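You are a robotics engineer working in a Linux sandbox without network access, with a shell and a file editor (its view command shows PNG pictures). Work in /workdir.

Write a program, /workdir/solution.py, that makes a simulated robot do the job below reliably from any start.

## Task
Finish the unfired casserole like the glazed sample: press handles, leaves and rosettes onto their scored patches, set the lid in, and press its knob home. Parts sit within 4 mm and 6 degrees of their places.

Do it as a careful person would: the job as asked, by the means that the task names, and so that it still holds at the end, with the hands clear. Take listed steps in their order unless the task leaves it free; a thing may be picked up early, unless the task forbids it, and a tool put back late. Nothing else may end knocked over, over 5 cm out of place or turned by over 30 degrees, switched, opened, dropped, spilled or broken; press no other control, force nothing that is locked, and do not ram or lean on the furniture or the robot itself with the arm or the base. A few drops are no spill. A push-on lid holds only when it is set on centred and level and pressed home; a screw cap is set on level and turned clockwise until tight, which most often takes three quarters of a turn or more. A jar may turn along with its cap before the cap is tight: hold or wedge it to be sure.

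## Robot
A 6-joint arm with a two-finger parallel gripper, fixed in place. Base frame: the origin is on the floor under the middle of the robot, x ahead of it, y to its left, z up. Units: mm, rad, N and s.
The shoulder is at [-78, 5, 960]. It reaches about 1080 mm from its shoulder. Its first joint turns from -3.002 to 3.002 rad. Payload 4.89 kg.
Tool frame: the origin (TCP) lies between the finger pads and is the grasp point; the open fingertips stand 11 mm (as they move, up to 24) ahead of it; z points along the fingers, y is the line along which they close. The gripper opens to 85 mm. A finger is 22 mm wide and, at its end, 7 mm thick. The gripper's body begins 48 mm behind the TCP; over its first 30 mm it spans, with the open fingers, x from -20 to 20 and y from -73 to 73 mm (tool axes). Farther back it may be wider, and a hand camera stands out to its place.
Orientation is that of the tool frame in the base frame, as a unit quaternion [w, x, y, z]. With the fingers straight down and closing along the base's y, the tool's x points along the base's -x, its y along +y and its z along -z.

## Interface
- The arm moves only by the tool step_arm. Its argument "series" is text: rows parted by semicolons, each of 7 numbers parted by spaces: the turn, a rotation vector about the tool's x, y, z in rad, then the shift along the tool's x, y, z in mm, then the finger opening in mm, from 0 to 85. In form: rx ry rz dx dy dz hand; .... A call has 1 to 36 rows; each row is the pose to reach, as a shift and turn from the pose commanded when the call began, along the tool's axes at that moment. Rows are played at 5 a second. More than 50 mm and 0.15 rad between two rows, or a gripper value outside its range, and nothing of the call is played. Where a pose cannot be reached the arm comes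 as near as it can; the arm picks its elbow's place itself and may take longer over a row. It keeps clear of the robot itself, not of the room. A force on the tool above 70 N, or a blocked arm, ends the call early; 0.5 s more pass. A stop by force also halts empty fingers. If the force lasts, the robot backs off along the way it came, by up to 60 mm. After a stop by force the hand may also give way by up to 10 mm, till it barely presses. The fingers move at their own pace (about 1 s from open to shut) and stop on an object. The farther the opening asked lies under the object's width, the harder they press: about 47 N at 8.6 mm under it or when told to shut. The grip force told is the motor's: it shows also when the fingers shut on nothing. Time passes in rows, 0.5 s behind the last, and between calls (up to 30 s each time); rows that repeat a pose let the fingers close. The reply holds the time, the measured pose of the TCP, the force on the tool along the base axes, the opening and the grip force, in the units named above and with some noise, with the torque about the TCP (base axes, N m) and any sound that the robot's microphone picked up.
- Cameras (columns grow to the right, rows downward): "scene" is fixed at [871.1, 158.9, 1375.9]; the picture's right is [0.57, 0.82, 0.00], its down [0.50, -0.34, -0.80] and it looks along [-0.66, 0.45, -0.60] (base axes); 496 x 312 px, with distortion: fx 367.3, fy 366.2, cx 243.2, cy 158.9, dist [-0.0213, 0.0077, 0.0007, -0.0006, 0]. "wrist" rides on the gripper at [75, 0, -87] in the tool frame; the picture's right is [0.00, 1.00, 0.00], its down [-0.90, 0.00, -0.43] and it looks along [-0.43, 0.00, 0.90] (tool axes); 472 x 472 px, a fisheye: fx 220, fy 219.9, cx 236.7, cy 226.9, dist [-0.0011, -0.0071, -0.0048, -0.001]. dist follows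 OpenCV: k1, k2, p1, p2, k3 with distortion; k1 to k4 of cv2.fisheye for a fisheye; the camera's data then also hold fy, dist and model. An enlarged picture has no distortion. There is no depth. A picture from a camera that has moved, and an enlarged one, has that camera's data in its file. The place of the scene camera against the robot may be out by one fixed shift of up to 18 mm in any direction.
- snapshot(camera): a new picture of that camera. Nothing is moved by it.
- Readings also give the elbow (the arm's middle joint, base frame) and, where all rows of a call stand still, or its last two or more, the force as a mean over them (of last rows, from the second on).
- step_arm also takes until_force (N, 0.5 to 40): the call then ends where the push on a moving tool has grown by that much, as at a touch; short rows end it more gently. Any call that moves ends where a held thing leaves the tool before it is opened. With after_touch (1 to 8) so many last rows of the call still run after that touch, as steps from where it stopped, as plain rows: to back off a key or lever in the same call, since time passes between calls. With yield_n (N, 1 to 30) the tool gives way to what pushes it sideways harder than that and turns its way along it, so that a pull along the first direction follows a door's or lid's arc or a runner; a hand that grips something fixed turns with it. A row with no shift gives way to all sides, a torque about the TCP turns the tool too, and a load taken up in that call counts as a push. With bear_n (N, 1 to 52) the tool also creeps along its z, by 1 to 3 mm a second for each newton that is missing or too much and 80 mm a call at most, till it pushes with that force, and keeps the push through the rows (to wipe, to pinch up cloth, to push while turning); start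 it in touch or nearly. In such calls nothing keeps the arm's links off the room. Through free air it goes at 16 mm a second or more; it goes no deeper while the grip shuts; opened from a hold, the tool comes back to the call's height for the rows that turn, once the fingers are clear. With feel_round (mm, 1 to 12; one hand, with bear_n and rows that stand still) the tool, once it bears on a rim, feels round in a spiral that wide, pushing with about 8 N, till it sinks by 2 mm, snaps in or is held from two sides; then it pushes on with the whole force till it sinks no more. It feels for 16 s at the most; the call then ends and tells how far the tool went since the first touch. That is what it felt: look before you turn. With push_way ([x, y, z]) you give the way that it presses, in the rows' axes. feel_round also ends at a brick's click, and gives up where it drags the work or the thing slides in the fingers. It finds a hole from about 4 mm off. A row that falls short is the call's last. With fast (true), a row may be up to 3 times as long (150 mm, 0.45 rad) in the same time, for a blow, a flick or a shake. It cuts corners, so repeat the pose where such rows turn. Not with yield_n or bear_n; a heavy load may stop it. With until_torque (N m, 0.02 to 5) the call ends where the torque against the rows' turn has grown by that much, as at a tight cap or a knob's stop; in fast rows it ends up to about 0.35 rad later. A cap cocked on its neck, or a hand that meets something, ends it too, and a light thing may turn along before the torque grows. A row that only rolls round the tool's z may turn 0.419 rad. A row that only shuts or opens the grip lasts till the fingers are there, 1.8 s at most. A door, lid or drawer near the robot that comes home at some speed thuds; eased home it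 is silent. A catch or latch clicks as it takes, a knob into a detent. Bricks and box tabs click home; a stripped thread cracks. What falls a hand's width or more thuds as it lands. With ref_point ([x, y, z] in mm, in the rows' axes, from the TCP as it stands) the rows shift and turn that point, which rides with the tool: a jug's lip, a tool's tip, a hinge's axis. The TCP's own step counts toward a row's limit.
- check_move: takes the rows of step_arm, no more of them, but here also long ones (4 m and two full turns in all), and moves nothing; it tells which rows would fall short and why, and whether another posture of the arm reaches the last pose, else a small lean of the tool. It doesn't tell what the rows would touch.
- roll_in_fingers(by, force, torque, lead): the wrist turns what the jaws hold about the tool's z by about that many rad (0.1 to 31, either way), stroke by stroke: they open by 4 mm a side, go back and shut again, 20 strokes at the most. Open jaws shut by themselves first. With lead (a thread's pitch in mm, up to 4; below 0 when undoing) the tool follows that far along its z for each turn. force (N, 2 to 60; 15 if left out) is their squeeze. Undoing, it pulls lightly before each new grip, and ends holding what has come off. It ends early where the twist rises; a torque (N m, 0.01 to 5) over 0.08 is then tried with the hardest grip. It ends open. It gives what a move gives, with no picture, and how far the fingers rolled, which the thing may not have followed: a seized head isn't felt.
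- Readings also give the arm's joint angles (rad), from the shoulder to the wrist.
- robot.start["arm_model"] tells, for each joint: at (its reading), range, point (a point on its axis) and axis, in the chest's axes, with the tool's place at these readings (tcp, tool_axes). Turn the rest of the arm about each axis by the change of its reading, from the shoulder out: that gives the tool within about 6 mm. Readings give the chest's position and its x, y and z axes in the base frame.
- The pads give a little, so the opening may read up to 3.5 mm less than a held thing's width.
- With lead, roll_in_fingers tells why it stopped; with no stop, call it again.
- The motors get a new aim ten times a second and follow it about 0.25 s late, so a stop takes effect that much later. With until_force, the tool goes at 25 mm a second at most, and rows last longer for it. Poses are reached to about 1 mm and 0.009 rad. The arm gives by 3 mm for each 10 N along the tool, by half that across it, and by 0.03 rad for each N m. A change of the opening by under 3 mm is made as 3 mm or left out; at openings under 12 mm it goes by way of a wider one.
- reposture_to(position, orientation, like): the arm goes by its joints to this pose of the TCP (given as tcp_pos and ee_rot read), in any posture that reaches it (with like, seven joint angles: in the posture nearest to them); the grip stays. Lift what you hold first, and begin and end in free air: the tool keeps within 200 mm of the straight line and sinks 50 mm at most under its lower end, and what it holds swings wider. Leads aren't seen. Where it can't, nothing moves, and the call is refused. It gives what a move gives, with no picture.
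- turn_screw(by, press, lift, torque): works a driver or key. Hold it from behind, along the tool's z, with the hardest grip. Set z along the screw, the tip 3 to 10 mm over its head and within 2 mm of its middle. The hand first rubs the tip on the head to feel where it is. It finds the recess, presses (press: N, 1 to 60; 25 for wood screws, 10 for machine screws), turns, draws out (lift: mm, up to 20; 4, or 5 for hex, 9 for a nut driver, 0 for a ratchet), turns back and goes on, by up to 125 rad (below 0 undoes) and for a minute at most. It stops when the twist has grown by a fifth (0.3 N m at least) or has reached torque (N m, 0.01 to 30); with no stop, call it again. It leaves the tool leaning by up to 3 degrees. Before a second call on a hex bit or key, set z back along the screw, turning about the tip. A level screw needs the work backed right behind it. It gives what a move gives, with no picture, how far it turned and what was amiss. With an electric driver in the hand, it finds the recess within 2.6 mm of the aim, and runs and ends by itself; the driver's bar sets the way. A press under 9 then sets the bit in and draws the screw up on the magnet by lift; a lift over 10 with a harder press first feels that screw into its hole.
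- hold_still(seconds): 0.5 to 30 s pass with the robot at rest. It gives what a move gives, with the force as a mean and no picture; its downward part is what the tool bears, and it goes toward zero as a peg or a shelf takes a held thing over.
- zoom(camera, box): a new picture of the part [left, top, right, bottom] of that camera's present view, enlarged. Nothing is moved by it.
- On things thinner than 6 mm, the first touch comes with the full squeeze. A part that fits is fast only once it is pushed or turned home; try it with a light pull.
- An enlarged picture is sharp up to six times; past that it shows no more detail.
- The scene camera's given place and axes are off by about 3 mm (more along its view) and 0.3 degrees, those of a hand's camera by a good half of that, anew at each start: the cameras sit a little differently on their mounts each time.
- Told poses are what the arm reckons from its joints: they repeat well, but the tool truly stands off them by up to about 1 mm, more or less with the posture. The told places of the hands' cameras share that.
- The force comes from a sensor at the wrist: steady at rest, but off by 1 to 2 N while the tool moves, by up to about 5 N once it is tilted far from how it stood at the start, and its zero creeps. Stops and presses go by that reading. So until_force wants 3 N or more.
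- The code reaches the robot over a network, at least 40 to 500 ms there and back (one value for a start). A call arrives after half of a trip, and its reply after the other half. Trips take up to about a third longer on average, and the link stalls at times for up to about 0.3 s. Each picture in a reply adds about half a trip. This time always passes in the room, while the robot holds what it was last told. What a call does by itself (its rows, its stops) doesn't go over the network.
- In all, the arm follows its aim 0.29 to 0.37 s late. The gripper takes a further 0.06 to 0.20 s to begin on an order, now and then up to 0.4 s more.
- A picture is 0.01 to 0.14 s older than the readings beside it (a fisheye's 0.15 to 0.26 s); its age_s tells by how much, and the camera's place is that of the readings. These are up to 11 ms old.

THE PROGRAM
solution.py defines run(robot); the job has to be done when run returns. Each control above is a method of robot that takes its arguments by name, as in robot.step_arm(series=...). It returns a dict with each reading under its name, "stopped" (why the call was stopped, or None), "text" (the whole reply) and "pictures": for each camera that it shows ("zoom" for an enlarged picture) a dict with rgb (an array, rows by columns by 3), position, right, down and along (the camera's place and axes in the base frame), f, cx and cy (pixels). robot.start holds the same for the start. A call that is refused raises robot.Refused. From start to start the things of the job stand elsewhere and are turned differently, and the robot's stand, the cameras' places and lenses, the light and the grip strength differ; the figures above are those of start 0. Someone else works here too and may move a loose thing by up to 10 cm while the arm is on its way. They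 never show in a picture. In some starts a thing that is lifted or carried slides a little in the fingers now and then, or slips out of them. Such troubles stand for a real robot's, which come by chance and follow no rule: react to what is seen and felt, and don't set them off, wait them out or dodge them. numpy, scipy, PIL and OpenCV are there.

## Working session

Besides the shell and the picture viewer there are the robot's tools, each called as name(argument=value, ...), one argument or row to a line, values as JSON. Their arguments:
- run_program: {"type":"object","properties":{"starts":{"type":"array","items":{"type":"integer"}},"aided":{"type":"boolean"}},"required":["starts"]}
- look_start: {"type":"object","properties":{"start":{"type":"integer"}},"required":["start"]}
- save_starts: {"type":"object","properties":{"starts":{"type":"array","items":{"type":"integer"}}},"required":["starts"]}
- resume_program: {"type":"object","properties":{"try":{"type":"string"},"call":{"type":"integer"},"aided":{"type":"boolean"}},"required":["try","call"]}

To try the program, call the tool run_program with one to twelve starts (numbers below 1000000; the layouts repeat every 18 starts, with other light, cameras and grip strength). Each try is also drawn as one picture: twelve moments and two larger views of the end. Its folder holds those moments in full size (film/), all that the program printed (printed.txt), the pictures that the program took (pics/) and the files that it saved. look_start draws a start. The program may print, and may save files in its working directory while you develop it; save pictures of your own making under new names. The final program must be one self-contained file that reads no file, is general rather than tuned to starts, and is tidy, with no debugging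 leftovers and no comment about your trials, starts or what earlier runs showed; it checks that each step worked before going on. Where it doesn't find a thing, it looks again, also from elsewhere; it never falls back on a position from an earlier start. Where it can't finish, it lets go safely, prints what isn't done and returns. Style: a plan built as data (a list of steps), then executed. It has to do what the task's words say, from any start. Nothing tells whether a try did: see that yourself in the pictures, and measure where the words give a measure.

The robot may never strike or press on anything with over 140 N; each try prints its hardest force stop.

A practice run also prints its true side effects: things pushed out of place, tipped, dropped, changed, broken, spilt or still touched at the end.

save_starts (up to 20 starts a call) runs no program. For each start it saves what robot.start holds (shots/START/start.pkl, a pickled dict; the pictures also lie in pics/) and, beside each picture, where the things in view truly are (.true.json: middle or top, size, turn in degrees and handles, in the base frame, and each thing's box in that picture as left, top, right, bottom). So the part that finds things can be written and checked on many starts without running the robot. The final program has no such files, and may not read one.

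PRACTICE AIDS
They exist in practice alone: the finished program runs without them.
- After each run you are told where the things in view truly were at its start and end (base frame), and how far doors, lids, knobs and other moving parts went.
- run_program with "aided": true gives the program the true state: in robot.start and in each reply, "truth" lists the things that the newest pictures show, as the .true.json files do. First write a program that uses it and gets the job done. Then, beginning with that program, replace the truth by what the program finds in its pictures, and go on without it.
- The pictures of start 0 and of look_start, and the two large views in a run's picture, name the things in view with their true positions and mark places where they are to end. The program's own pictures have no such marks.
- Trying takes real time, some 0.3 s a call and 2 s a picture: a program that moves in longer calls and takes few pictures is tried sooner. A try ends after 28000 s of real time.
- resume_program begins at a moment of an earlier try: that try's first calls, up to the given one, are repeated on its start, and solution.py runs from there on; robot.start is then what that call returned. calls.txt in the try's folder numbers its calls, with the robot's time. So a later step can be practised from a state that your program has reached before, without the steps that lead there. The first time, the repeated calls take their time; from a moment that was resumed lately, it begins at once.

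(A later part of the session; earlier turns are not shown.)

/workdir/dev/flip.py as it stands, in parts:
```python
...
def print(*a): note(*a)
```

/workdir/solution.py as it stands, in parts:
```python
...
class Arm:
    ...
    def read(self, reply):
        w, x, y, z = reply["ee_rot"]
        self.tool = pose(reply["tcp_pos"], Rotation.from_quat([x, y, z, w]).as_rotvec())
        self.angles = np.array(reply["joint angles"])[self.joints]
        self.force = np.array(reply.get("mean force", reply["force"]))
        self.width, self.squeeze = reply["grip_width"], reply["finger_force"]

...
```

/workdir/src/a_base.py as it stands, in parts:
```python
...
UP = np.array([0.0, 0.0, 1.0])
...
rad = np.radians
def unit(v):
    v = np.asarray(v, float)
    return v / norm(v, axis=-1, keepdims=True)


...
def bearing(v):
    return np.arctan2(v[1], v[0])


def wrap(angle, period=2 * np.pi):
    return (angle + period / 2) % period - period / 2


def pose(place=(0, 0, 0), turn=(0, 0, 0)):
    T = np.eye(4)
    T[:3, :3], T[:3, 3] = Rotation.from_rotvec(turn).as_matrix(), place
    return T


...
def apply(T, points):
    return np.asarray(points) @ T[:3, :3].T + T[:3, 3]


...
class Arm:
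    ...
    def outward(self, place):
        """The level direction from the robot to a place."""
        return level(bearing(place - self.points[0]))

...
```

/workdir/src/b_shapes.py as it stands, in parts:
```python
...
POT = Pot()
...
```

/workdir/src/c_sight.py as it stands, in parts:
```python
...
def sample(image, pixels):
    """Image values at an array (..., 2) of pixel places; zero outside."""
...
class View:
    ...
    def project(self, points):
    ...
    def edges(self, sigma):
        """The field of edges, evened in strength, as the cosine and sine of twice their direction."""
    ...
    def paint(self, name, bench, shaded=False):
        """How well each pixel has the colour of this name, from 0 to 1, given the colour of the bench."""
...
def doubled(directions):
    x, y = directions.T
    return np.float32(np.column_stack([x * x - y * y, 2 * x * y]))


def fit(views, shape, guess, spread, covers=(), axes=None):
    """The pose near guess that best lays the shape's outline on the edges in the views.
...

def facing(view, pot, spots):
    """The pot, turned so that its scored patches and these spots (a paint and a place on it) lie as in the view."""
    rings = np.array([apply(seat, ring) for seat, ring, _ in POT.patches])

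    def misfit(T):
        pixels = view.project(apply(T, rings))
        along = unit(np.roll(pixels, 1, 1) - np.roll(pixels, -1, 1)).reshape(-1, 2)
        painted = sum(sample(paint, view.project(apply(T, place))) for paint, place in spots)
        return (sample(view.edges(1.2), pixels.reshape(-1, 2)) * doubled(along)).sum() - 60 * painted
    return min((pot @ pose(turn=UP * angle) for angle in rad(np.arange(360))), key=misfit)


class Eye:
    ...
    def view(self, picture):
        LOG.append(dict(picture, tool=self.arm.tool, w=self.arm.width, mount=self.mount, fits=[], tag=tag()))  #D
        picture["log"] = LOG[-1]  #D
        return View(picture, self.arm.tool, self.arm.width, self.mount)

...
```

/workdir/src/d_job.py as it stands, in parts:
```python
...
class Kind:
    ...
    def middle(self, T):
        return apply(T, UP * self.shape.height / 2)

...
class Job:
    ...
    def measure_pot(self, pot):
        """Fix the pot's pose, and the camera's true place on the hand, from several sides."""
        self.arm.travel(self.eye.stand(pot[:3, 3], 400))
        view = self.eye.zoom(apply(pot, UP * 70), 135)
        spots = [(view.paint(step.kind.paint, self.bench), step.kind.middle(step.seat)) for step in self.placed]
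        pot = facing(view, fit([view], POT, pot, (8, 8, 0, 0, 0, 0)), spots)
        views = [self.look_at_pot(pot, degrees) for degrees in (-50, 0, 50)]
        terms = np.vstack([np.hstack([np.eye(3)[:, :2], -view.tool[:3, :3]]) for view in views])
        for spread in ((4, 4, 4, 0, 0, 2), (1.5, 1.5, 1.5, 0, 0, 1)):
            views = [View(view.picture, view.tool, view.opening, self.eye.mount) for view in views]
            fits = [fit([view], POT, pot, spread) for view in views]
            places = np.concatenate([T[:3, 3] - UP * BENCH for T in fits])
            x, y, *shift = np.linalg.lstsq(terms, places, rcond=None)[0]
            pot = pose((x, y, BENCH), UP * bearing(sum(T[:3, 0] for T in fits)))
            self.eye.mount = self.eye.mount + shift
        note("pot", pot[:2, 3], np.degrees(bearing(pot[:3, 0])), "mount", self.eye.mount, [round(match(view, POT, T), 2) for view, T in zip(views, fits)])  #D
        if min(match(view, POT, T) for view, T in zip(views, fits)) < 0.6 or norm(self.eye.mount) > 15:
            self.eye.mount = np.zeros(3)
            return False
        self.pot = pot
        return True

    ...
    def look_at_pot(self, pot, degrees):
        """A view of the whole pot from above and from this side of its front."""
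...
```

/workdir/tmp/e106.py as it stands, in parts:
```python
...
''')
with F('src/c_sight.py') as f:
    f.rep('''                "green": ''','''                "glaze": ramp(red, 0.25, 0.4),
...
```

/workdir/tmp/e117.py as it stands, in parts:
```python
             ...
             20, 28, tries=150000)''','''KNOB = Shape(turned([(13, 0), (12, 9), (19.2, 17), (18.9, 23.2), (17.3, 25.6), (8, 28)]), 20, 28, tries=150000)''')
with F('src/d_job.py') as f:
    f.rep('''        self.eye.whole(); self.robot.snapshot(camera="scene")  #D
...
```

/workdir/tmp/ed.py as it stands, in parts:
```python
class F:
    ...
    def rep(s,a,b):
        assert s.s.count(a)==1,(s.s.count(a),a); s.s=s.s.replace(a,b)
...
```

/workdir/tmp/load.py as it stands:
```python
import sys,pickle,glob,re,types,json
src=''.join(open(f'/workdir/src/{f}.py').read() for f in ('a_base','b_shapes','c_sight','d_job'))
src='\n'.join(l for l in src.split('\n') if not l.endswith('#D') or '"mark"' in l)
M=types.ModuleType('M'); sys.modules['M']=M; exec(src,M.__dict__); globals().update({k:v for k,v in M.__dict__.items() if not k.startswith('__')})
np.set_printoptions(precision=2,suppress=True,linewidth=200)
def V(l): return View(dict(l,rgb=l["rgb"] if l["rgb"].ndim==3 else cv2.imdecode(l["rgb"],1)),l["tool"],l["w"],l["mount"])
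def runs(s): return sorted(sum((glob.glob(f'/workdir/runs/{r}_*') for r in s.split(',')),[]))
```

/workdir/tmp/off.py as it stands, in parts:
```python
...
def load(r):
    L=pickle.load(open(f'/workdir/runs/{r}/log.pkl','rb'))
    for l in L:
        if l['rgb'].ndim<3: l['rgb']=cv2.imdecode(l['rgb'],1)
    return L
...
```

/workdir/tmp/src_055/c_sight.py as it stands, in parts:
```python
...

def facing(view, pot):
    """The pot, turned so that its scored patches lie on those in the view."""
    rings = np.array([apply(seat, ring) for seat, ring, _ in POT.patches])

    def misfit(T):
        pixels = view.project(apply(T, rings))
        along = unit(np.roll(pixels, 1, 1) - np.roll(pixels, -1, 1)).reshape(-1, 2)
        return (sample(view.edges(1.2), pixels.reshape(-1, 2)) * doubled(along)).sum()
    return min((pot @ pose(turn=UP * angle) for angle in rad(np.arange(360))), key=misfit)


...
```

```bash
cd /workdir/tmp; cat >> fc1.py <<'EOF'
import os
for r in R:
    if r[2][0,0]>0.6 or r[2][0,0]<0 or r[2][1,0]>0.5: print(r[0],r[1],np.round(r[2][:2].ravel(),2))
EOF
python fc1.py | tail -n +7; python sh.py 068_start102:431 1 480
```

```text
060_start3 2 [   1.21  -49.72  117.      0.44  -84.86 -135.  ]
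061_start3 2 [   1.23  -47.29  117.      0.43  -83.68 -135.  ]
062_start18 2 [   0.72  -54.9  -136.      0.49  -51.78 -135.  ]
066_start18 2 [   1.09  -36.05   22.      0.45  -47.41 -134.  ]
067_start18 2 [ -12.55    5.47  123.      0.6   -42.42 -135.  ]
068_start102 431 [  -4.72   22.2  -114.     10.01   -7.15 -114.  ]
071_start26 2 [   0.62  -85.6  -135.      0.45  -54.51 -135.  ]
087_start59 2 [   0.62  -84.87 -135.      0.42  -61.27 -135.  ]
098_start82 2 [   2.14  -24.59  -27.      0.56  -66.31 -135.  ]
099_start82 2 [   2.29  -22.69  117.      0.57  -63.9  -135.  ]
100_start82 2 [   2.51  -20.75  117.      0.56  -66.54 -135.  ]
103_start82 2 [   2.76  -20.41  -27.      0.56  -64.27 -135.  ]
106_start66 2 [  -4.19   16.53  118.      0.51  -71.63 -135.  ]
107_start67 2 [   1.23  -37.18  117.      0.51  -67.23 -135.  ]
108_start68 2 [   2.62  -19.24  117.      0.6   -62.46 -135.  ]
109_start69 2 [   2.36  -21.68  -27.      0.61  -62.42 -135.  ]
110_start70 2 [   1.33  -32.64  -27.      0.58  -64.57 -135.  ]
111_start71 2 [   1.85  -12.36  -27.      0.69  -54.93 -135.  ]
112_start67 2 [   1.11  -39.86  117.      0.53  -67.09 -135.  ]
113_start69 2 [   2.29  -22.51  117.      0.58  -62.4  -135.  ]
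114_start71 2 [   2.01  -16.1   -27.      0.63  -59.36 -135.  ]
117_start94 2 [   1.06  -69.63    3.      0.46  -60.05 -136.  ]
117_start94 4 [   1.06  -57.94   -1.      0.46  -57.56 -136.  ]
117_start94 6 [   0.79  -84.17 -135.      0.44  -59.16 -135.  ]
117_start95 2 [   0.64  -86.04 -135.      0.43  -59.41 -135.  ]
```

View /workdir/tmp/m.png

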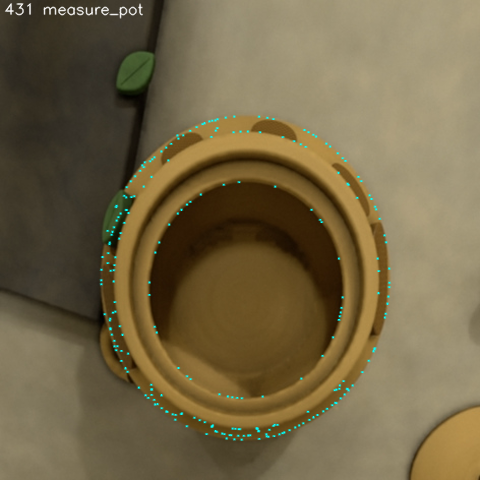

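```bash
cd /workdir; grep -n -B8 -A8 "#43[0-5] " runs/068_start102/notes.txt | cut -c1-170 | head -50
```

```text
42-   eased 1.1,-0.2,0.1,-0.7 gap 2.6 #422 c524
43-   check -1.9,0.5,-0.0,-0.9 0.98,1.00 #424 c529
44-===== press on the first leaf OK #424 c529
45-   found leaf 390.1,412.5,765.0 -1.3 1.00 0.69 #426 c532
46-leaf at 390.1,411.9,765.0 lean 0.00 16.9 18.8 #428 c537
47-DROP 3.0 row 33.0 34.0 229.6,587.5,867.6 #428 c538
48-press on the second leaf: row 1 steps farther than a row can; nothing moved #428 c539
49-press on the second leaf: the casserole is not where it was #429 c547
50:survey 0.85,0.28,0.67,0.38 #430 c550
51:   lid 278.9,816.6 86.9,360.6 #430 c550
52:   knob 203.9,675.6 365.9,975.6 #430 c550
53:pot 399.7,566.3 -149.6 mount -1.3,-1.9,2.0 0.79,0.75,0.78 #434 c559
54-   check 1.8,1.7,0.0,1.7 0.45,0.00 #436 c562
55-   check -7.9,6.1,0.0,6.6 0.42,0.00 #438 c565
56-   found leaf 391.9,412.7,765.0 1.1 1.00 0.63 #440 c568
57-leaf at 392.5,412.0,765.0 lean 20.0 16.9 17.4 #442 c574
58-   touch 1.9,0.2,-0.1,1.4 proud 0.55 #445 c582
59-   touch -6.2,0.9,-0.2,-1.3 proud 0.71 #447 c589
60-   touch 6.0,0.1,0.3,1.2 proud 0.29 #449 c596
61-   touch -5.6,0.6,-0.1,-1.5 proud 0.51 #451 c603
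```

```bash
cd /workdir/tmp; cp -r ../src src_117; cat > e1.py <<'EOF'
from ed import F
with F('src/c_sight.py') as f:
    f.rep('''def facing(view, pot, spots):
    """The pot, turned so that its scored patches and these spots (a paint and a place on it) lie as in the view."""
    rings = np.array([apply(seat, ring) for seat, ring, _ in POT.patches])

    def misfit(T):
        pixels = view.project(apply(T, rings))
        along = unit(np.roll(pixels, 1, 1) - np.roll(pixels, -1, 1)).reshape(-1, 2)
        painted = sum(sample(paint, view.project(apply(T, place))) for paint, place in spots)
        return (sample(view.edges(1.2), pixels.reshape(-1, 2)) * doubled(along)).sum() - 60 * painted
    return min((pot @ pose(turn=UP * angle) for angle in rad(np.arange(360))), key=misfit)
''','''def facing(views, pot):
    """The pot, turned so that its scored patches begin and end where the views show dark spots on its shoulder."""
    rings = np.array([apply(seat, ring) for seat, ring, _ in POT.patches])
    ends = np.array([outward[:, 0] for _, _, outward in POT.patches])
    options = [pot @ pose(turn=UP * angle) for angle in rad(np.arange(360))]
    light = [sum((sample(v.colour, v.project(apply(T, rings)))[..., 0] * ends).sum() for v in views) for T in options]
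    return options[np.argmax(sum(np.roll(light, -step) - np.roll(light, step) for step in (1, 2)))]
''')
with F('src/d_job.py') as f:
    f.rep('''        spots = [(view.paint(step.kind.paint, self.bench), step.kind.middle(step.seat)) for step in self.placed]
        pot = facing(view, fit([view], POT, pot, (8, 8, 0, 0, 0, 0)), spots)
        views = [self.look_at_pot(pot, degrees) for degrees in (-50, 0, 50)]
''','''        pot = facing([view], fit([view], POT, pot, (8, 8, 0, 0, 0, 0)))
        views = [self.look_at_pot(pot, degrees) for degrees in (-50, 0, 50)]
        pot = facing([view, *views], pot)
''')
EOF
python e1.py; cat > fc2.py <<'EOF'
from load import *
from multiprocessing import Pool
O=pickle.load(open('over.pkl','rb'))
rings = np.array([apply(seat, ring) for seat, ring, _ in POT.patches]); ends = np.array([outward[:, 0] for _, _, outward in POT.patches])
def marg(views,pot):
    options = [pot @ pose(turn=UP * angle) for angle in rad(np.arange(360))]
    light = [sum((sample(v.colour, v.project(apply(T, rings)))[..., 0] * ends).sum() for v in views) for T in options]
    m=sum(np.roll(light, -step) - np.roll(light, step) for step in (1, 2)); k=m.argmax()
    far=abs(wrap(rad(np.arange(360)-k)))>rad(12)
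    return m[far].max()/m.max()
def one(o):
    name,i,l,f=o
    L=pickle.load(open(f'/workdir/runs/{name}/log.pkl','rb'))
    vs=[V(x) for x in L[i:i+4] if x['tag'].startswith(('measure_pot','look_at_pot'))][:4]
    if len(vs)<4: vs=vs[:1]
    return name,i,np.array([np.degrees(bearing(facing(vs[:1],f)[:3,0])),marg(vs[:1],f),np.degrees(bearing(facing(vs,f)[:3,0])),marg(vs,f)])
with Pool(6) as p: R=p.map(one,O)
X=np.array([r[2] for r in R])
print(np.percentile(X,[0,2,50,90,98,100],axis=0))
print([(r[0],r[1],r[2]) for r in R if abs(r[2][[0,2]]+135).max()>2.5 or r[2][[1,3]].max()>0.66])
EOF
python fc2.py
```

```text
[[-136.      0.31 -136.      0.33]
 [-135.      0.32 -136.      0.39]
 [-135.      0.35 -135.      0.47]
 [-135.      0.5  -135.      0.54]
 [-134.      0.59 -135.      0.63]
 [-114.      0.68 -114.      0.68]]
[('068_start102', 431, array([-114.  ,    0.35, -114.  ,    0.45])), ('111_start71', 2, array([-135.  ,    0.68, -136.  ,    0.68]))]
```

```bash
cd /workdir/tmp; cat > e2.py <<'EOF'
from ed import F
with F('src/c_sight.py') as f:
    f.rep('''def facing(views, pot):
    """The pot, turned so that its scored patches begin and end where the views show dark spots on its shoulder."""''','''def facing(view, pot):
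    """The pot, turned so that its scored patches begin and end where the view shows dark spots on its shoulder."""''')
    f.rep('''    light = [sum((sample(v.colour, v.project(apply(T, rings)))[..., 0] * ends).sum() for v in views) for T in options]
''','''    light = [(sample(view.colour, view.project(apply(T, rings)))[..., 0] * ends).sum() for T in options]
''')
with F('src/d_job.py') as f:
    f.rep('facing([view], fit(','facing(view, fit(')
    f.rep('''        pot = facing([view, *views], pot)
''','')
EOF
python e2.py; cat > fc3.py <<'EOF'
from load import *
O=pickle.load(open('over.pkl','rb'))
print(sorted(round(float(np.degrees(bearing(facing(V(l),f)[:3,0])))) for n,i,l,f in O)[::13])
EOF
python fc3.py
cd /workdir; cat build.sh; cat > tmp/cov.py <<'EOF'
import pickle,glob,sys
H=set()
for r in sys.argv[1].split(','):
    for p in glob.glob(f'/workdir/runs/{r}_*/hit.pkl'): H|={n for _,n in pickle.load(open(p,'rb'))}
src=open(sys.argv[2]).read()
code=compile(src,'x','exec')
lines=set()
def walk(c):
    lines.update(l for _,_,l in c.co_lines() if l)
    for k in c.co_consts:
        if hasattr(k,'co_lines'): walk(k)
for k in code.co_consts:
    if hasattr(k,'co_lines'): walk(k)
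S=src.split('\n')
end=next(i for i,l in enumerate(S) if l.startswith('import pickle'))
for n in sorted(lines-H):
    t=S[n-1]
    if n<end and not t.lstrip().startswith(('def ','class ','"""','@')) and t.startswith('     '): print(n,t[:130])
EOF
python tmp/cov.py 117 solution.py | head -150
```

```text
[-136, -135, -135, -135, -135, -135, -135, -135, -135, -135]
#!/bin/bash
# build.sh dev | final
cd /workdir
if [ "$1" = final ]; then cat src/a_base.py src/b_shapes.py src/c_sight.py src/d_job.py | grep -v '#D$' > solution.py
else cat src/a_base.py src/b_shapes.py src/c_sight.py src/d_job.py dev/tail.py > solution.py; fi
python -c "import ast;ast.parse(open('solution.py').read())" && wc -l solution.py
184                 raise OutOfReach("a pose is out of reach")
206                 raise Trouble(f"the arm was stopped: {stopped}")
209             self.aim = self.tool
210             raise OutOfReach("the arm fell short")
230             except Slipped:
231                 self.move(goal, step=step)
243                 break
244         raise Trouble("it met nothing where it was to touch")
264         self.distance, self.radius, self.height = distance, radius, height
265         low, high = np.array([-radius, -radius, 0]) - shell, np.array([radius, radius, height]) + shell
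266         cloud = np.random.default_rng(0).uniform(low, high, (tries, 3))
267         cloud = cloud[abs(distance(cloud) - 0.6 * shell) < 0.4 * shell]
268         for _ in range(2):
269             slope = np.stack([distance(cloud + d) - distance(cloud - d) for d in 0.1 * np.eye(3)], -1) / 0.2
270             self.normals = unit(slope + 1e-9)
271             self.points = cloud - self.normals * (distance(cloud) / (norm(slope, axis=1) + 1e-9))[:, None]
272             cloud = self.points + self.normals * shell / 2
311         share = np.clip((grid - a) @ (b - a) / ((b - a) @ (b - a)), 0, 1)
312         table = np.minimum(table, norm(grid - a - share[..., None] * (b - a), axis=-1))
313         if a[1] != b[1]:
314             crossing = a[0] + (z - a[1]) * (b[0] - a[0]) / (b[1] - a[1])
315             inside ^= ((a[1] > z) != (b[1] > z)) & (r[:, None] < crossing)
363         profile = [(108, 0), (110.2, 2.3), (110.2, 8.2), (68, 8.2), (80, 21), (87.4, 31), (94.3, 43), (99.4, 57),
367         super().__init__(turned(profile), 110, 126, shell=3, tries=1200000)
368         ring = level(np.linspace(0, 2 * np.pi, 120, endpoint=False))
369         self.patches = [(seat_on(np.eye(4), degrees), ring * (a, b, 0) - 0.9 * UP, unit(ring * (b, a, 0)))
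370                         for degrees, (a, b) in PATCHES.items()]
740                                                  for about in rad(np.arange(0, 180, 15)))],
742            ROSETTES: [(4 * UP, UP, 10, 20), *((4 * UP, way, 24, 15) for way in level(rad(np.arange(0, 180, 22.5))))],
743            LIDS: [*((29 * UP, way, 15.6, 20) for way in level(rad(np.arange(0, 180, 30)))),
827                 continue
830                 continue
839         raise Trouble("the casserole and the slab were not found")
858             self.eye.mount = np.zeros(3)
859             return False
889             raise Trouble("the casserole is not where it was")
913         return None
925             return None
936             spots.insert(0, np.r_[centre[:2], BENCH + 125])
942         return None
967             return None
990         raise Lost(f"no loose {kind.name} was found")
1051                 raise Trouble(f"the fingers met something beside the {kind.name}")
1070         raise Trouble(f"the {kind.name} cannot be set upright")
1086             raise Slipped(f"the {self.held.name} is not in the fingers")
1088             raise Trouble(f"the {self.held.name} sits askew in the fingers")
1133                 nearest = np.argmin([norm(T[:3, 3] - arm.tool[:3, 3]) for T in way])
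1134                 arm.move(*way[nearest:0:-1], moved(way[0], 12 * UP), step=22)
1135                 arm.move(moved(way[0], -10 * UP), step=2, touch=3)
1150         except (Trouble, self.robot.Refused) as trouble:
1151             print(f"letting go: {trouble}")
1189                 continue
1206         stub, outward = apply(lid, UP * LID.height), self.arm.outward(lid[:3, 3])
1207         for side in level(bearing(outward) + rad([0, 40, -40, 80, -80, 120, -120])):
1208             tools = (frame(stub + 42 * side, lean * outward - UP, -outward) for lean in (0, 0.3, 0.6))
1209             strokes = ([moved(T @ pose(-fingertips(0) * UP), up * UP) for up in range(75, 0, -14)] for T in tools)
1210             stroke = next(filter(self.is_free, strokes), None)
1211             if stroke and self.plan_regrasp(LIDS, frame(stub, -UP - side / 2, side) @ pose(-UP * LID.height), place):
1212                 note("   rock", np.degrees(bearing(side)))  #D
1213                 return stroke
1214         return None
1240         raise Trouble(f"the {kind.name} can be neither pinched nor pushed as it lies")
1247             arm.move(*(T for T in (*way[::-1], leaning) if T[2, 3] > arm.tool[2, 3] + 3), above)
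1248             raise Trouble(f"the fingers met something beside the {kind.name}")
1288             self.carry(*way[:-1])
1289             self.carry(arm.above(way[-1]), arm.above(over))
1319                 raise Trouble(f"the {kind.name} sits askew in the fingers")
1325         raise Trouble(f"the {kind.name} does not come to lie true on its patch")
1343                 note("   unseen")  #D
1344                 part = moved(centred, downhill * play)
1358         raise Trouble(f"the {kind.name} does not stay on its patch")
1380             raise Trouble(f"the {kind.name} sits askew in the fingers")
1397             arm.move(place @ pose(32 * UP) @ hold)
1398             self.check_hold()
1399         raise Trouble(f"the {kind.name} does not go down onto its seat")
1411             raise Trouble("the lid is not seen in the casserole")
1427                 raise Trouble("the knob does not snap home")
1473         return False
1480                 break
1483         return False
1512                 undone = [other for other in PLAN if other not in job.placed] or [step]
1513                 print("Not done:", "; ".join(other.text for other in undone))
1514                 return
```

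```bash
cd /workdir; ./build.sh final; awk 'length>120' solution.py; python -m pyflakes solution.py 2>&1 | head; grep -n "note(\|truth\|open(\|pickle\|#D\|nominal" solution.py; cp solution.py tmp/final_118.py; cat tmp/judge.py
```

```text
1486 solution.py
python3.13: No module named pyflakes
1305:    def stick(self, step, seat, nominal):
1307:        arm, kind, hold = self.arm, step.kind, nominal
1327:            proud = np.clip(offset(np.eye(4), hold @ inv(nominal))[2], -5, 5) if kind.sway else 0
1328:            hold = pose(UP * proud) @ nominal
# judge.py: lines "start: x y z yaw ..." for 2 handles, 2 leaves, 2 rosettes, lid, knob, pot
import sys,numpy as np
for line in sys.stdin:
    if not line.strip(): continue
    s,rest=line.split(':'); v=np.array(rest.replace(',',' ').split(),float).reshape(9,4); pot=v[8]; d=[];a=[]
    for i,(r,z,deg,per) in enumerate([(98.3,40.7,90,180)]*2+[(90.3,33.1,54,180)]*2+[(90.3,33.1,18,45)]*2):
        best=min(((np.linalg.norm(v[i,:3]-pot[:3]-(r*np.cos(b),r*np.sin(b),z)),b) for b in np.radians(pot[3]-90+np.array([deg,-deg]))))
        d.append(best[0]); a.append(abs((v[i,3]-np.degrees(best[1])-90+per/2)%per-per/2))
    d+=[np.linalg.norm(v[6,:3]-pot[:3]-(0,0,70)),np.linalg.norm(v[7,:3]-v[6,:3]-(0,0,20))]
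    print(s,'worst %.1f mm %.0f deg'%(max(d),max(a)),'OK' if max(d)<4 and max(a)<6 else 'BAD')
```

run_program(
  starts=[120,121,122,123,124,125,126,127,128,129,130,131],
)

```text
start 120: the program ran to its end; ended at 636 s after 316 calls; force stops 0; side effects: none; picture: runs/118_start120/film.png
truly, at the start (base frame, mm): loop handle middle [497.0, 464.0, 780.0], turned 44.0 degrees; loop handle middle [552.0, 407.0, 780.0], turned 44.0 degrees; clay leaf middle [439.0, 409.0, 769.0], turned -46.0 degrees; clay leaf middle [495.0, 351.0, 769.0], turned -46.0 degrees; clay rosette middle [382.0, 353.0, 769.0], turned -46.0 degrees; clay rosette middle [437.0, 296.0, 769.0], turned -46.0 degrees; knobless lid middle [277.0, 818.0, 757.0], turned 151.0 degrees; clay knob middle [201.0, 676.0, 754.0], turned -179.0 degrees; red tape gun middle [668.0, 235.0, 769.0], turned 55.0 degrees; slate slab middle [467.0, 380.0, 752.0], turned -46.0 degrees; unfired casserole middle [350.0, 569.0, 803.0], turned -45.0 degrees
truly, at the end (base frame, mm): loop handle middle [277.0, 639.0, 844.0], turned 45.0 degrees; loop handle middle [414.0, 498.0, 844.0], turned 44.0 degrees; clay leaf middle [256.0, 581.0, 836.0], turned -99.0 degrees; clay leaf middle [359.0, 479.0, 836.0], turned 9.0 degrees; clay rosette middle [304.0, 487.0, 836.0], turned 63.0 degrees; clay rosette middle [264.0, 527.0, 836.0], turned 27.0 degrees; knobless lid middle [345.0, 567.0, 873.0], turned 136.0 degrees; clay knob middle [345.0, 567.0, 893.0], turned 166.0 degrees; unfired casserole middle [345.0, 568.0, 803.0], turned -45.0 degrees; slate slab middle [467.0, 380.0, 752.0], turned -46.0 degrees; glazed sample middle [491.0, 880.0, 929.0], turned -45.0 degrees
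truly, parts that move: brown carton left top flap turns from 90 (shut) to 0 (open) degrees: 0 at the start, 0 to 0 on the way, 0 at the end; brown carton left wall turns from 90 (shut) to 0 (open) degrees: 2 at the start, 2 to 2 on the way, 2 at the end; brown carton left bottom flap turns from 90 (shut) to 0 (open) degrees: 0 at the start, 0 to 0 on the way, 0 at the end
The casserole is finished.

start 121: the program ran to its end; ended at 610 s after 304 calls; force stops 0; side effects: none; picture: runs/118_start121/film.png
truly, at the start (base frame, mm): loop handle middle [444.0, 605.0, 780.0], turned 45.0 degrees; loop handle middle [500.0, 548.0, 780.0], turned 45.0 degrees; clay leaf middle [387.0, 548.0, 769.0], turned -45.0 degrees; clay leaf middle [444.0, 491.0, 769.0], turned -45.0 degrees; clay rosette middle [331.0, 491.0, 769.0], turned -45.0 degrees; clay rosette middle [387.0, 435.0, 769.0], turned -45.0 degrees; knobless lid middle [164.0, 916.0, 757.0], turned 65.0 degrees; clay knob middle [57.0, 639.0, 754.0], turned -125.0 degrees; red tape gun middle [562.0, 342.0, 769.0], turned 55.0 degrees; slate slab middle [416.0, 520.0, 752.0], turned -45.0 degrees
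truly, at the end (base frame, mm): loop handle middle [311.0, 603.0, 843.0], turned 45.0 degrees; loop handle middle [174.0, 744.0, 844.0], turned 45.0 degrees; clay leaf middle [153.0, 687.0, 836.0], turned -99.0 degrees; clay leaf middle [256.0, 584.0, 836.0], turned -171.0 degrees; clay rosette middle [161.0, 633.0, 836.0], turned 27.0 degrees; clay rosette middle [202.0, 593.0, 836.0], turned 64.0 degrees; knobless lid middle [242.0, 674.0, 873.0], turned 49.0 degrees; clay knob middle [242.0, 674.0, 893.0], turned -140.0 degrees; unfired casserole middle [242.0, 674.0, 803.0], turned -45.0 degrees; slate slab middle [416.0, 520.0, 752.0], turned -45.0 degrees; glazed sample middle [385.0, 986.0, 929.0], turned -45.0 degrees
truly, parts that move: brown carton left top flap turns from 90 (shut) to 0 (open) degrees: 0 at the start, 0 to 0 on the way, 0 at the end; brown carton left wall turns from 90 (shut) to 0 (open) degrees: 2 at the start, 2 to 2 on the way, 2 at the end; brown carton front top flap turns from 90 (shut) to 0 (open) degrees: 0 at the start, 0 to 0 on the way, 0 at the end; brown carton left bottom flap turns from 90 (shut) to 0 (open) degrees: 0 at the start, 0 to 0 on the way, 0 at the end; brown carton front bottom flap turns from 90 (shut) to 0 (open) degrees: 0 at the start, 0 to 0 on the way, 0 at the end
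The casserole is finished.

start 122: the program ran to its end; ended at 675 s after 337 calls; force stops 0; side effects: none; picture: runs/118_start122/film.png
truly, at the start (base frame, mm): loop handle middle [507.0, 522.0, 780.0], turned 43.0 degrees; loop handle middle [561.0, 464.0, 780.0], turned 43.0 degrees; clay leaf middle [448.0, 467.0, 769.0], turned -47.0 degrees; clay leaf middle [503.0, 409.0, 769.0], turned -47.0 degrees; clay rosette middle [390.0, 412.0, 769.0], turned -47.0 degrees; clay rosette middle [445.0, 354.0, 769.0], turned -47.0 degrees; knobless lid middle [233.0, 861.0, 757.0], turned -110.0 degrees; clay knob middle [56.0, 659.0, 754.0], turned -39.0 degrees; unfired casserole middle [315.0, 605.0, 803.0], turned -45.0 degrees; slate slab middle [476.0, 438.0, 752.0], turned -47.0 degrees
truly, at the end (base frame, mm): loop handle middle [240.0, 674.0, 844.0], turned 45.0 degrees; loop handle middle [380.0, 537.0, 844.0], turned 45.0 degrees; clay leaf middle [220.0, 619.0, 836.0], turned -99.0 degrees; clay leaf middle [324.0, 517.0, 836.0], turned 10.0 degrees; clay rosette middle [229.0, 563.0, 835.0], turned 28.0 degrees; clay rosette middle [269.0, 524.0, 835.0], turned 63.0 degrees; knobless lid middle [309.0, 606.0, 873.0], turned -124.0 degrees; clay knob middle [309.0, 606.0, 893.0], turned -54.0 degrees; unfired casserole middle [309.0, 606.0, 803.0], turned -45.0 degrees; slate slab middle [476.0, 438.0, 752.0], turned -47.0 degrees; glazed sample middle [456.0, 916.0, 929.0], turned -45.0 degrees
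truly, parts that move: brown carton left top flap turns from 90 (shut) to 0 (open) degrees: 0 at the start, 0 to 0 on the way, 0 at the end; brown carton left wall turns from 90 (shut) to 0 (open) degrees: 2 at the start, 2 to 2 on the way, 2 at the end; brown carton front top flap turns from 90 (shut) to 0 (open) degrees: 0 at the start, 0 to 0 on the way, 0 at the end; brown carton left bottom flap turns from 90 (shut) to 0 (open) degrees: 0 at the start, 0 to 0 on the way, 0 at the end
press on the second handle: the handle is not where it was
The casserole is finished.

start 123: the program ran to its end; ended at 627 s after 305 calls; force stops 0; side effects: none; picture: runs/118_start123/film.png
truly, at the start (base frame, mm): loop handle middle [558.0, 583.0, 780.0], turned 46.0 degrees; loop handle middle [615.0, 527.0, 780.0], turned 46.0 degrees; clay leaf middle [502.0, 525.0, 769.0], turned -44.0 degrees; clay leaf middle [559.0, 470.0, 769.0], turned -44.0 degrees; clay rosette middle [446.0, 468.0, 769.0], turned -44.0 degrees; clay rosette middle [504.0, 412.0, 769.0], turned -44.0 degrees; knobless lid middle [162.0, 774.0, 757.0], turned 59.0 degrees; clay knob middle [311.0, 534.0, 754.0], turned -57.0 degrees; unfired casserole middle [385.0, 675.0, 803.0], turned -45.0 degrees; slate slab middle [531.0, 497.0, 752.0], turned -44.0 degrees
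truly, at the end (base frame, mm): loop handle middle [314.0, 744.0, 844.0], turned 45.0 degrees; loop handle middle [453.0, 605.0, 843.0], turned 46.0 degrees; clay leaf middle [397.0, 585.0, 836.0], turned -171.0 degrees; clay leaf middle [293.0, 686.0, 836.0], turned 81.0 degrees; clay rosette middle [301.0, 631.0, 835.0], turned 28.0 degrees; clay rosette middle [342.0, 593.0, 836.0], turned 64.0 degrees; knobless lid middle [383.0, 673.0, 873.0], turned 43.0 degrees; clay knob middle [383.0, 673.0, 893.0], turned -43.0 degrees; unfired casserole middle [382.0, 674.0, 803.0], turned -45.0 degrees; slate slab middle [531.0, 497.0, 752.0], turned -44.0 degrees; glazed sample middle [527.0, 986.0, 929.0], turned -45.0 degrees
truly, parts that move: brown carton left top flap turns from 90 (shut) to 0 (open) degrees: 0 at the start, 0 to 0 on the way, 0 at the end; brown carton left wall turns from 90 (shut) to 0 (open) degrees: 2 at the start, 2 to 2 on the way, 2 at the end; brown carton left bottom flap turns from 90 (shut) to 0 (open) degrees: 0 at the start, 0 to 0 on the way, 0 at the end
The casserole is finished.

start 124: the program ran to its end; ended at 681 s after 320 calls; force stops 0; side effects: none; picture: runs/118_start124/film.png
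truly, at the start (base frame, mm): loop handle middle [410.0, 578.0, 780.0], turned 45.0 degrees; loop handle middle [467.0, 521.0, 780.0], turned 45.0 degrees; clay leaf middle [354.0, 521.0, 769.0], turned -45.0 degrees; clay leaf middle [410.0, 465.0, 769.0], turned -45.0 degrees; clay rosette middle [297.0, 465.0, 769.0], turned -45.0 degrees; clay rosette middle [353.0, 408.0, 769.0], turned -45.0 degrees; knobless lid middle [76.0, 831.0, 757.0], turned -4.0 degrees; clay knob middle [58.0, 649.0, 754.0], turned -123.0 degrees; slate slab middle [382.0, 493.0, 752.0], turned -45.0 degrees; unfired casserole middle [244.0, 675.0, 803.0], turned -45.0 degrees; red tape gun middle [562.0, 342.0, 769.0], turned 55.0 degrees
truly, at the end (base frame, mm): loop handle middle [171.0, 745.0, 843.0], turned 45.0 degrees; loop handle middle [310.0, 606.0, 843.0], turned 45.0 degrees; clay leaf middle [255.0, 587.0, 836.0], turned -171.0 degrees; clay leaf middle [151.0, 689.0, 837.0], turned -98.0 degrees; clay rosette middle [200.0, 595.0, 836.0], turned 63.0 degrees; clay rosette middle [160.0, 634.0, 836.0], turned 28.0 degrees; knobless lid middle [241.0, 675.0, 873.0], turned -20.0 degrees; clay knob middle [241.0, 675.0, 893.0], turned -138.0 degrees; unfired casserole middle [240.0, 676.0, 803.0], turned -45.0 degrees; slate slab middle [382.0, 493.0, 752.0], turned -45.0 degrees; glazed sample middle [385.0, 986.0, 929.0], turned -45.0 degrees
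truly, parts that move: brown carton left top flap turns from 90 (shut) to 0 (open) degrees: 0 at the start, 0 to 0 on the way, 0 at the end; brown carton left wall turns from 90 (shut) to 0 (open) degrees: 2 at the start, 2 to 2 on the way, 2 at the end
The casserole is finished.

start 125: the program ran to its end; ended at 719 s after 400 calls; force stops 0; side effects: none; picture: runs/118_start125/film.png
truly, at the start (base frame, mm): loop handle middle [508.0, 531.0, 780.0], turned 48.0 degrees; loop handle middle [567.0, 477.0, 780.0], turned 48.0 degrees; clay leaf middle [454.0, 472.0, 769.0], turned -42.0 degrees; clay leaf middle [513.0, 418.0, 769.0], turned -42.0 degrees; clay rosette middle [400.0, 413.0, 769.0], turned -42.0 degrees; clay rosette middle [459.0, 359.0, 769.0], turned -42.0 degrees; knobless lid middle [253.0, 905.0, 757.0], turned 64.0 degrees; clay knob middle [187.0, 683.0, 754.0], turned -138.0 degrees; white witness cone middle [-3.0, 803.0, 774.0], turned -45.0 degrees; pink witness cone middle [23.0, 829.0, 774.0], turned -45.0 degrees; unfired casserole middle [350.0, 640.0, 803.0], turned -45.0 degrees; dark cone rack middle [21.0, 827.0, 748.0], turned 45.0 degrees; yellow witness cone middle [48.0, 854.0, 774.0], turned -45.0 degrees
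truly, at the end (base frame, mm): loop handle middle [412.0, 571.0, 844.0], turned 46.0 degrees; loop handle middle [272.0, 708.0, 843.0], turned 46.0 degrees; clay leaf middle [358.0, 551.0, 836.0], turned -171.0 degrees; clay leaf middle [253.0, 652.0, 836.0], turned 81.0 degrees; clay rosette middle [303.0, 558.0, 835.0], turned 119.0 degrees; clay rosette middle [262.0, 598.0, 836.0], turned 28.0 degrees; knobless lid middle [343.0, 639.0, 873.0], turned 49.0 degrees; clay knob middle [343.0, 639.0, 893.0], turned -92.0 degrees; unfired casserole middle [342.0, 640.0, 803.0], turned -44.0 degrees; slate slab middle [484.0, 445.0, 752.0], turned -42.0 degrees; glazed sample middle [491.0, 951.0, 929.0], turned -45.0 degrees
truly, parts that move: brown carton left wall turns from 90 (shut) to 0 (open) degrees: 2 at the start, 2 to 2 on the way, 2 at the end
press on the first rosette: it slipped out of the fingers
The casserole is finished.

start 126: the program ran to its end; ended at 745 s after 355 calls; force stops 0; side effects: none; picture: runs/118_start126/film.png
truly, at the start (base frame, mm): loop handle middle [552.0, 565.0, 780.0], turned 46.0 degrees; loop handle middle [609.0, 509.0, 780.0], turned 46.0 degrees; clay leaf middle [496.0, 508.0, 769.0], turned -44.0 degrees; clay leaf middle [553.0, 452.0, 769.0], turned -44.0 degrees; clay rosette middle [440.0, 451.0, 769.0], turned -44.0 degrees; clay rosette middle [497.0, 395.0, 769.0], turned -44.0 degrees; knobless lid middle [312.0, 963.0, 757.0], turned -47.0 degrees; clay knob middle [166.0, 647.0, 754.0], turned -64.0 degrees; unfired casserole middle [385.0, 675.0, 803.0], turned -45.0 degrees; slate slab middle [525.0, 480.0, 752.0], turned -44.0 degrees
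truly, at the end (base frame, mm): loop handle middle [453.0, 605.0, 844.0], turned 45.0 degrees; loop handle middle [315.0, 744.0, 844.0], turned 45.0 degrees; clay leaf middle [294.0, 688.0, 836.0], turned -98.0 degrees; clay leaf middle [397.0, 585.0, 837.0], turned -171.0 degrees; clay rosette middle [343.0, 593.0, 836.0], turned 63.0 degrees; clay rosette middle [303.0, 632.0, 836.0], turned -28.0 degrees; knobless lid middle [383.0, 673.0, 873.0], turned -62.0 degrees; clay knob middle [383.0, 673.0, 893.0], turned -79.0 degrees; unfired casserole middle [383.0, 674.0, 803.0], turned -45.0 degrees; slate slab middle [525.0, 480.0, 752.0], turned -44.0 degrees; glazed sample middle [527.0, 986.0, 929.0], turned -45.0 degrees
truly, parts that move: brown carton left top flap turns from 90 (shut) to 0 (open) degrees: 0 at the start, 0 to 0 on the way, 0 at the end; brown carton left wall turns from 90 (shut) to 0 (open) degrees: 2 at the start, 2 to 2 on the way, 2 at the end
press on the first leaf: the leaf is not where it was
press on the first rosette: it slipped out of the fingers
The casserole is finished.

start 127: the program ran to its end; ended at 732 s after 332 calls; force stops 0; side effects: none; picture: runs/118_start127/film.png
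truly, at the start (base frame, mm): loop handle middle [456.0, 619.0, 780.0], turned 45.0 degrees; loop handle middle [513.0, 562.0, 780.0], turned 45.0 degrees; clay leaf middle [400.0, 562.0, 769.0], turned -45.0 degrees; clay leaf middle [456.0, 506.0, 769.0], turned -45.0 degrees; clay rosette middle [343.0, 506.0, 769.0], turned -45.0 degrees; clay rosette middle [400.0, 449.0, 769.0], turned -45.0 degrees; knobless lid middle [158.0, 972.0, 757.0], turned 125.0 degrees; clay knob middle [91.0, 802.0, 754.0], turned 90.0 degrees
truly, at the end (base frame, mm): loop handle middle [201.0, 780.0, 843.0], turned 44.0 degrees; loop handle middle [342.0, 642.0, 844.0], turned 45.0 degrees; clay leaf middle [287.0, 622.0, 836.0], turned -170.0 degrees; clay leaf middle [183.0, 724.0, 836.0], turned -99.0 degrees; clay rosette middle [232.0, 630.0, 836.0], turned 63.0 degrees; clay rosette middle [191.0, 669.0, 835.0], turned 28.0 degrees; knobless lid middle [271.0, 710.0, 873.0], turned 110.0 degrees; clay knob middle [271.0, 710.0, 893.0], turned 65.0 degrees; unfired casserole middle [272.0, 711.0, 803.0], turned -45.0 degrees; slate slab middle [428.0, 534.0, 752.0], turned -45.0 degrees; glazed sample middle [421.0, 1022.0, 929.0], turned -45.0 degrees
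truly, parts that move: brown carton left wall turns from 90 (shut) to 0 (open) degrees: 2 at the start, 2 to 2 on the way, 2 at the end
The casserole is finished.

start 128: the program ran to its end; ended at 929 s after 420 calls; force stops 0; side effects: none; picture: runs/118_start128/film.png
truly, at the start (base frame, mm): loop handle middle [603.0, 555.0, 780.0], turned 45.0 degrees; loop handle middle [659.0, 499.0, 780.0], turned 45.0 degrees; clay leaf middle [546.0, 499.0, 769.0], turned -45.0 degrees; clay leaf middle [603.0, 442.0, 769.0], turned -45.0 degrees; clay rosette middle [490.0, 442.0, 769.0], turned -45.0 degrees; clay rosette middle [546.0, 386.0, 769.0], turned -45.0 degrees; knobless lid middle [229.0, 756.0, 757.0], turned -74.0 degrees; clay knob middle [130.0, 658.0, 754.0], turned 113.0 degrees; white witness cone middle [33.0, 768.0, 774.0], turned -45.0 degrees; pink witness cone middle [58.0, 794.0, 774.0], turned -45.0 degrees; dark cone rack middle [57.0, 792.0, 748.0], turned 45.0 degrees
truly, at the end (base frame, mm): loop handle middle [311.0, 673.0, 844.0], turned -135.0 degrees; loop handle middle [451.0, 536.0, 844.0], turned 45.0 degrees; clay leaf middle [397.0, 515.0, 836.0], turned -170.0 degrees; clay leaf middle [292.0, 616.0, 836.0], turned 81.0 degrees; clay rosette middle [340.0, 524.0, 836.0], turned -117.0 degrees; clay rosette middle [301.0, 562.0, 835.0], turned 27.0 degrees; knobless lid middle [381.0, 604.0, 873.0], turned -89.0 degrees; clay knob middle [381.0, 604.0, 893.0], turned 99.0 degrees; unfired casserole middle [381.0, 604.0, 803.0], turned -45.0 degrees; slate slab middle [575.0, 470.0, 752.0], turned -45.0 degrees; glazed sample middle [527.0, 916.0, 929.0], turned -45.0 degrees
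truly, parts that move: brown carton left top flap turns from 90 (shut) to 0 (open) degrees: 0 at the start, 0 to 0 on the way, 0 at the end; brown carton left wall turns from 90 (shut) to 0 (open) degrees: 2 at the start, 2 to 2 on the way, 2 at the end; brown carton front top flap turns from 90 (shut) to 0 (open) degrees: 0 at the start, 0 to 0 on the way, 0 at the end
press on the second handle: the handle is not where it was
press on the second handle: the handle is not on its seat
The casserole is finished.

start 129: the program ran to its end; ended at 632 s after 334 calls; force stops 0; side effects: none; picture: runs/118_start129/film.png
truly, at the start (base frame, mm): loop handle middle [491.0, 531.0, 780.0], turned 47.0 degrees; loop handle middle [549.0, 476.0, 780.0], turned 47.0 degrees; clay leaf middle [436.0, 473.0, 769.0], turned -43.0 degrees; clay leaf middle [494.0, 418.0, 769.0], turned -43.0 degrees; clay rosette middle [381.0, 414.0, 769.0], turned -43.0 degrees; clay rosette middle [439.0, 360.0, 769.0], turned -43.0 degrees; knobless lid middle [178.0, 781.0, 757.0], turned 127.0 degrees; clay knob middle [242.0, 463.0, 754.0], turned 2.0 degrees; unfired casserole middle [315.0, 605.0, 803.0], turned -45.0 degrees; white witness cone middle [-38.0, 768.0, 774.0], turned -45.0 degrees; pink witness cone middle [-13.0, 794.0, 774.0], turned -45.0 degrees; yellow witness cone middle [13.0, 819.0, 774.0], turned -45.0 degrees; dark cone rack middle [-14.0, 792.0, 748.0], turned 45.0 degrees
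truly, at the end (base frame, mm): loop handle middle [242.0, 675.0, 843.0], turned 45.0 degrees; loop handle middle [380.0, 536.0, 844.0], turned 45.0 degrees; clay leaf middle [222.0, 619.0, 836.0], turned -100.0 degrees; clay leaf middle [324.0, 516.0, 836.0], turned 9.0 degrees; clay rosette middle [229.0, 564.0, 835.0], turned 27.0 degrees; clay rosette middle [270.0, 523.0, 835.0], turned 63.0 degrees; knobless lid middle [311.0, 605.0, 873.0], turned 113.0 degrees; clay knob middle [311.0, 605.0, 893.0], turned 17.0 degrees; unfired casserole middle [311.0, 605.0, 803.0], turned -45.0 degrees; slate slab middle [465.0, 445.0, 752.0], turned -43.0 degrees; glazed sample middle [456.0, 916.0, 929.0], turned -45.0 degrees
truly, parts that move: brown carton left top flap turns from 90 (shut) to 0 (open) degrees: 0 at the start, 0 to 0 on the way, 0 at the end; brown carton left wall turns from 90 (shut) to 0 (open) degrees: 2 at the start, 2 to 2 on the way, 2 at the end
set the lid in: the lid is not where it was
The casserole is finished.

start 130: the program ran to its end; ended at 755 s after 384 calls; force stops 0; side effects: none; picture: runs/118_start130/film.png
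truly, at the start (base frame, mm): loop handle middle [580.0, 536.0, 780.0], turned 41.0 degrees; loop handle middle [631.0, 475.0, 780.0], turned 41.0 degrees; clay leaf middle [519.0, 484.0, 769.0], turned -49.0 degrees; clay leaf middle [571.0, 423.0, 769.0], turned -49.0 degrees; clay rosette middle [458.0, 432.0, 769.0], turned -49.0 degrees; clay rosette middle [510.0, 371.0, 769.0], turned -49.0 degrees; knobless lid middle [273.0, 820.0, 757.0], turned -163.0 degrees; clay knob middle [195.0, 584.0, 754.0], turned -146.0 degrees; red tape gun middle [704.0, 271.0, 769.0], turned 55.0 degrees; slate slab middle [545.0, 453.0, 752.0], turned -49.0 degrees; brown carton left bottom flap middle [790.0, 34.0, 748.0], turned to 0.0 degrees (shut 90.0, open 0.0); brown carton left wall middle [845.0, 88.0, 748.0], turned to 2.0 degrees (shut 90.0, open 0.0); brown carton front bottom flap middle [805.0, 13.0, 742.0], turned to 0.0 degrees (shut 90.0, open 0.0)
truly, at the end (base frame, mm): loop handle middle [309.0, 672.0, 844.0], turned 45.0 degrees; loop handle middle [449.0, 535.0, 844.0], turned 45.0 degrees; clay leaf middle [289.0, 617.0, 836.0], turned -98.0 degrees; clay leaf middle [393.0, 515.0, 837.0], turned 9.0 degrees; clay rosette middle [338.0, 523.0, 836.0], turned -118.0 degrees; clay rosette middle [298.0, 562.0, 836.0], turned 28.0 degrees; knobless lid middle [378.0, 604.0, 873.0], turned -178.0 degrees; clay knob middle [378.0, 604.0, 893.0], turned -161.0 degrees; unfired casserole middle [379.0, 604.0, 803.0], turned -45.0 degrees; slate slab middle [545.0, 453.0, 752.0], turned -49.0 degrees; glazed sample middle [527.0, 916.0, 929.0], turned -45.0 degrees
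truly, parts that move: brown carton left bottom flap turns from 90 (shut) to 0 (open) degrees: 0 at the start, 0 to 0 on the way, 0 at the end; brown carton left wall turns from 90 (shut) to 0 (open) degrees: 2 at the start, 2 to 2 on the way, 2 at the end; brown carton front bottom flap turns from 90 (shut) to 0 (open) degrees: 0 at the start, 0 to 0 on the way, 0 at the end; brown carton left top flap turns from 90 (shut) to 0 (open) degrees: 0 at the start, 0 to 0 on the way, 0 at the end
The casserole is finished.

start 131: the program ran to its end; ended at 644 s after 285 calls; force stops 0; side effects: none; picture: runs/118_start131/film.png
truly, at the start (base frame, mm): loop handle middle [559.0, 577.0, 780.0], turned 45.0 degrees; loop handle middle [615.0, 521.0, 780.0], turned 45.0 degrees; clay leaf middle [502.0, 521.0, 769.0], turned -45.0 degrees; clay leaf middle [558.0, 464.0, 769.0], turned -45.0 degrees; clay rosette middle [445.0, 465.0, 769.0], turned -45.0 degrees; clay rosette middle [502.0, 408.0, 769.0], turned -45.0 degrees; knobless lid middle [204.0, 827.0, 757.0], turned -85.0 degrees; clay knob middle [282.0, 475.0, 754.0], turned -115.0 degrees; slate slab middle [530.0, 493.0, 752.0], turned -45.0 degrees
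truly, at the end (base frame, mm): loop handle middle [417.0, 569.0, 844.0], turned 45.0 degrees; loop handle middle [280.0, 709.0, 843.0], turned 45.0 degrees; clay leaf middle [259.0, 652.0, 836.0], turned -99.0 degrees; clay leaf middle [362.0, 550.0, 836.0], turned 9.0 degrees; clay rosette middle [307.0, 558.0, 836.0], turned 64.0 degrees; clay rosette middle [268.0, 597.0, 836.0], turned 27.0 degrees; knobless lid middle [348.0, 640.0, 873.0], turned -99.0 degrees; clay knob middle [348.0, 640.0, 893.0], turned -100.0 degrees; unfired casserole middle [348.0, 639.0, 803.0], turned -45.0 degrees; slate slab middle [530.0, 493.0, 752.0], turned -45.0 degrees; glazed sample middle [491.0, 951.0, 929.0], turned -45.0 degrees
truly, parts that move: brown carton left wall turns from 90 (shut) to 0 (open) degrees: 2 at the start, 2 to 2 on the way, 2 at the end
The casserole is finished.
```

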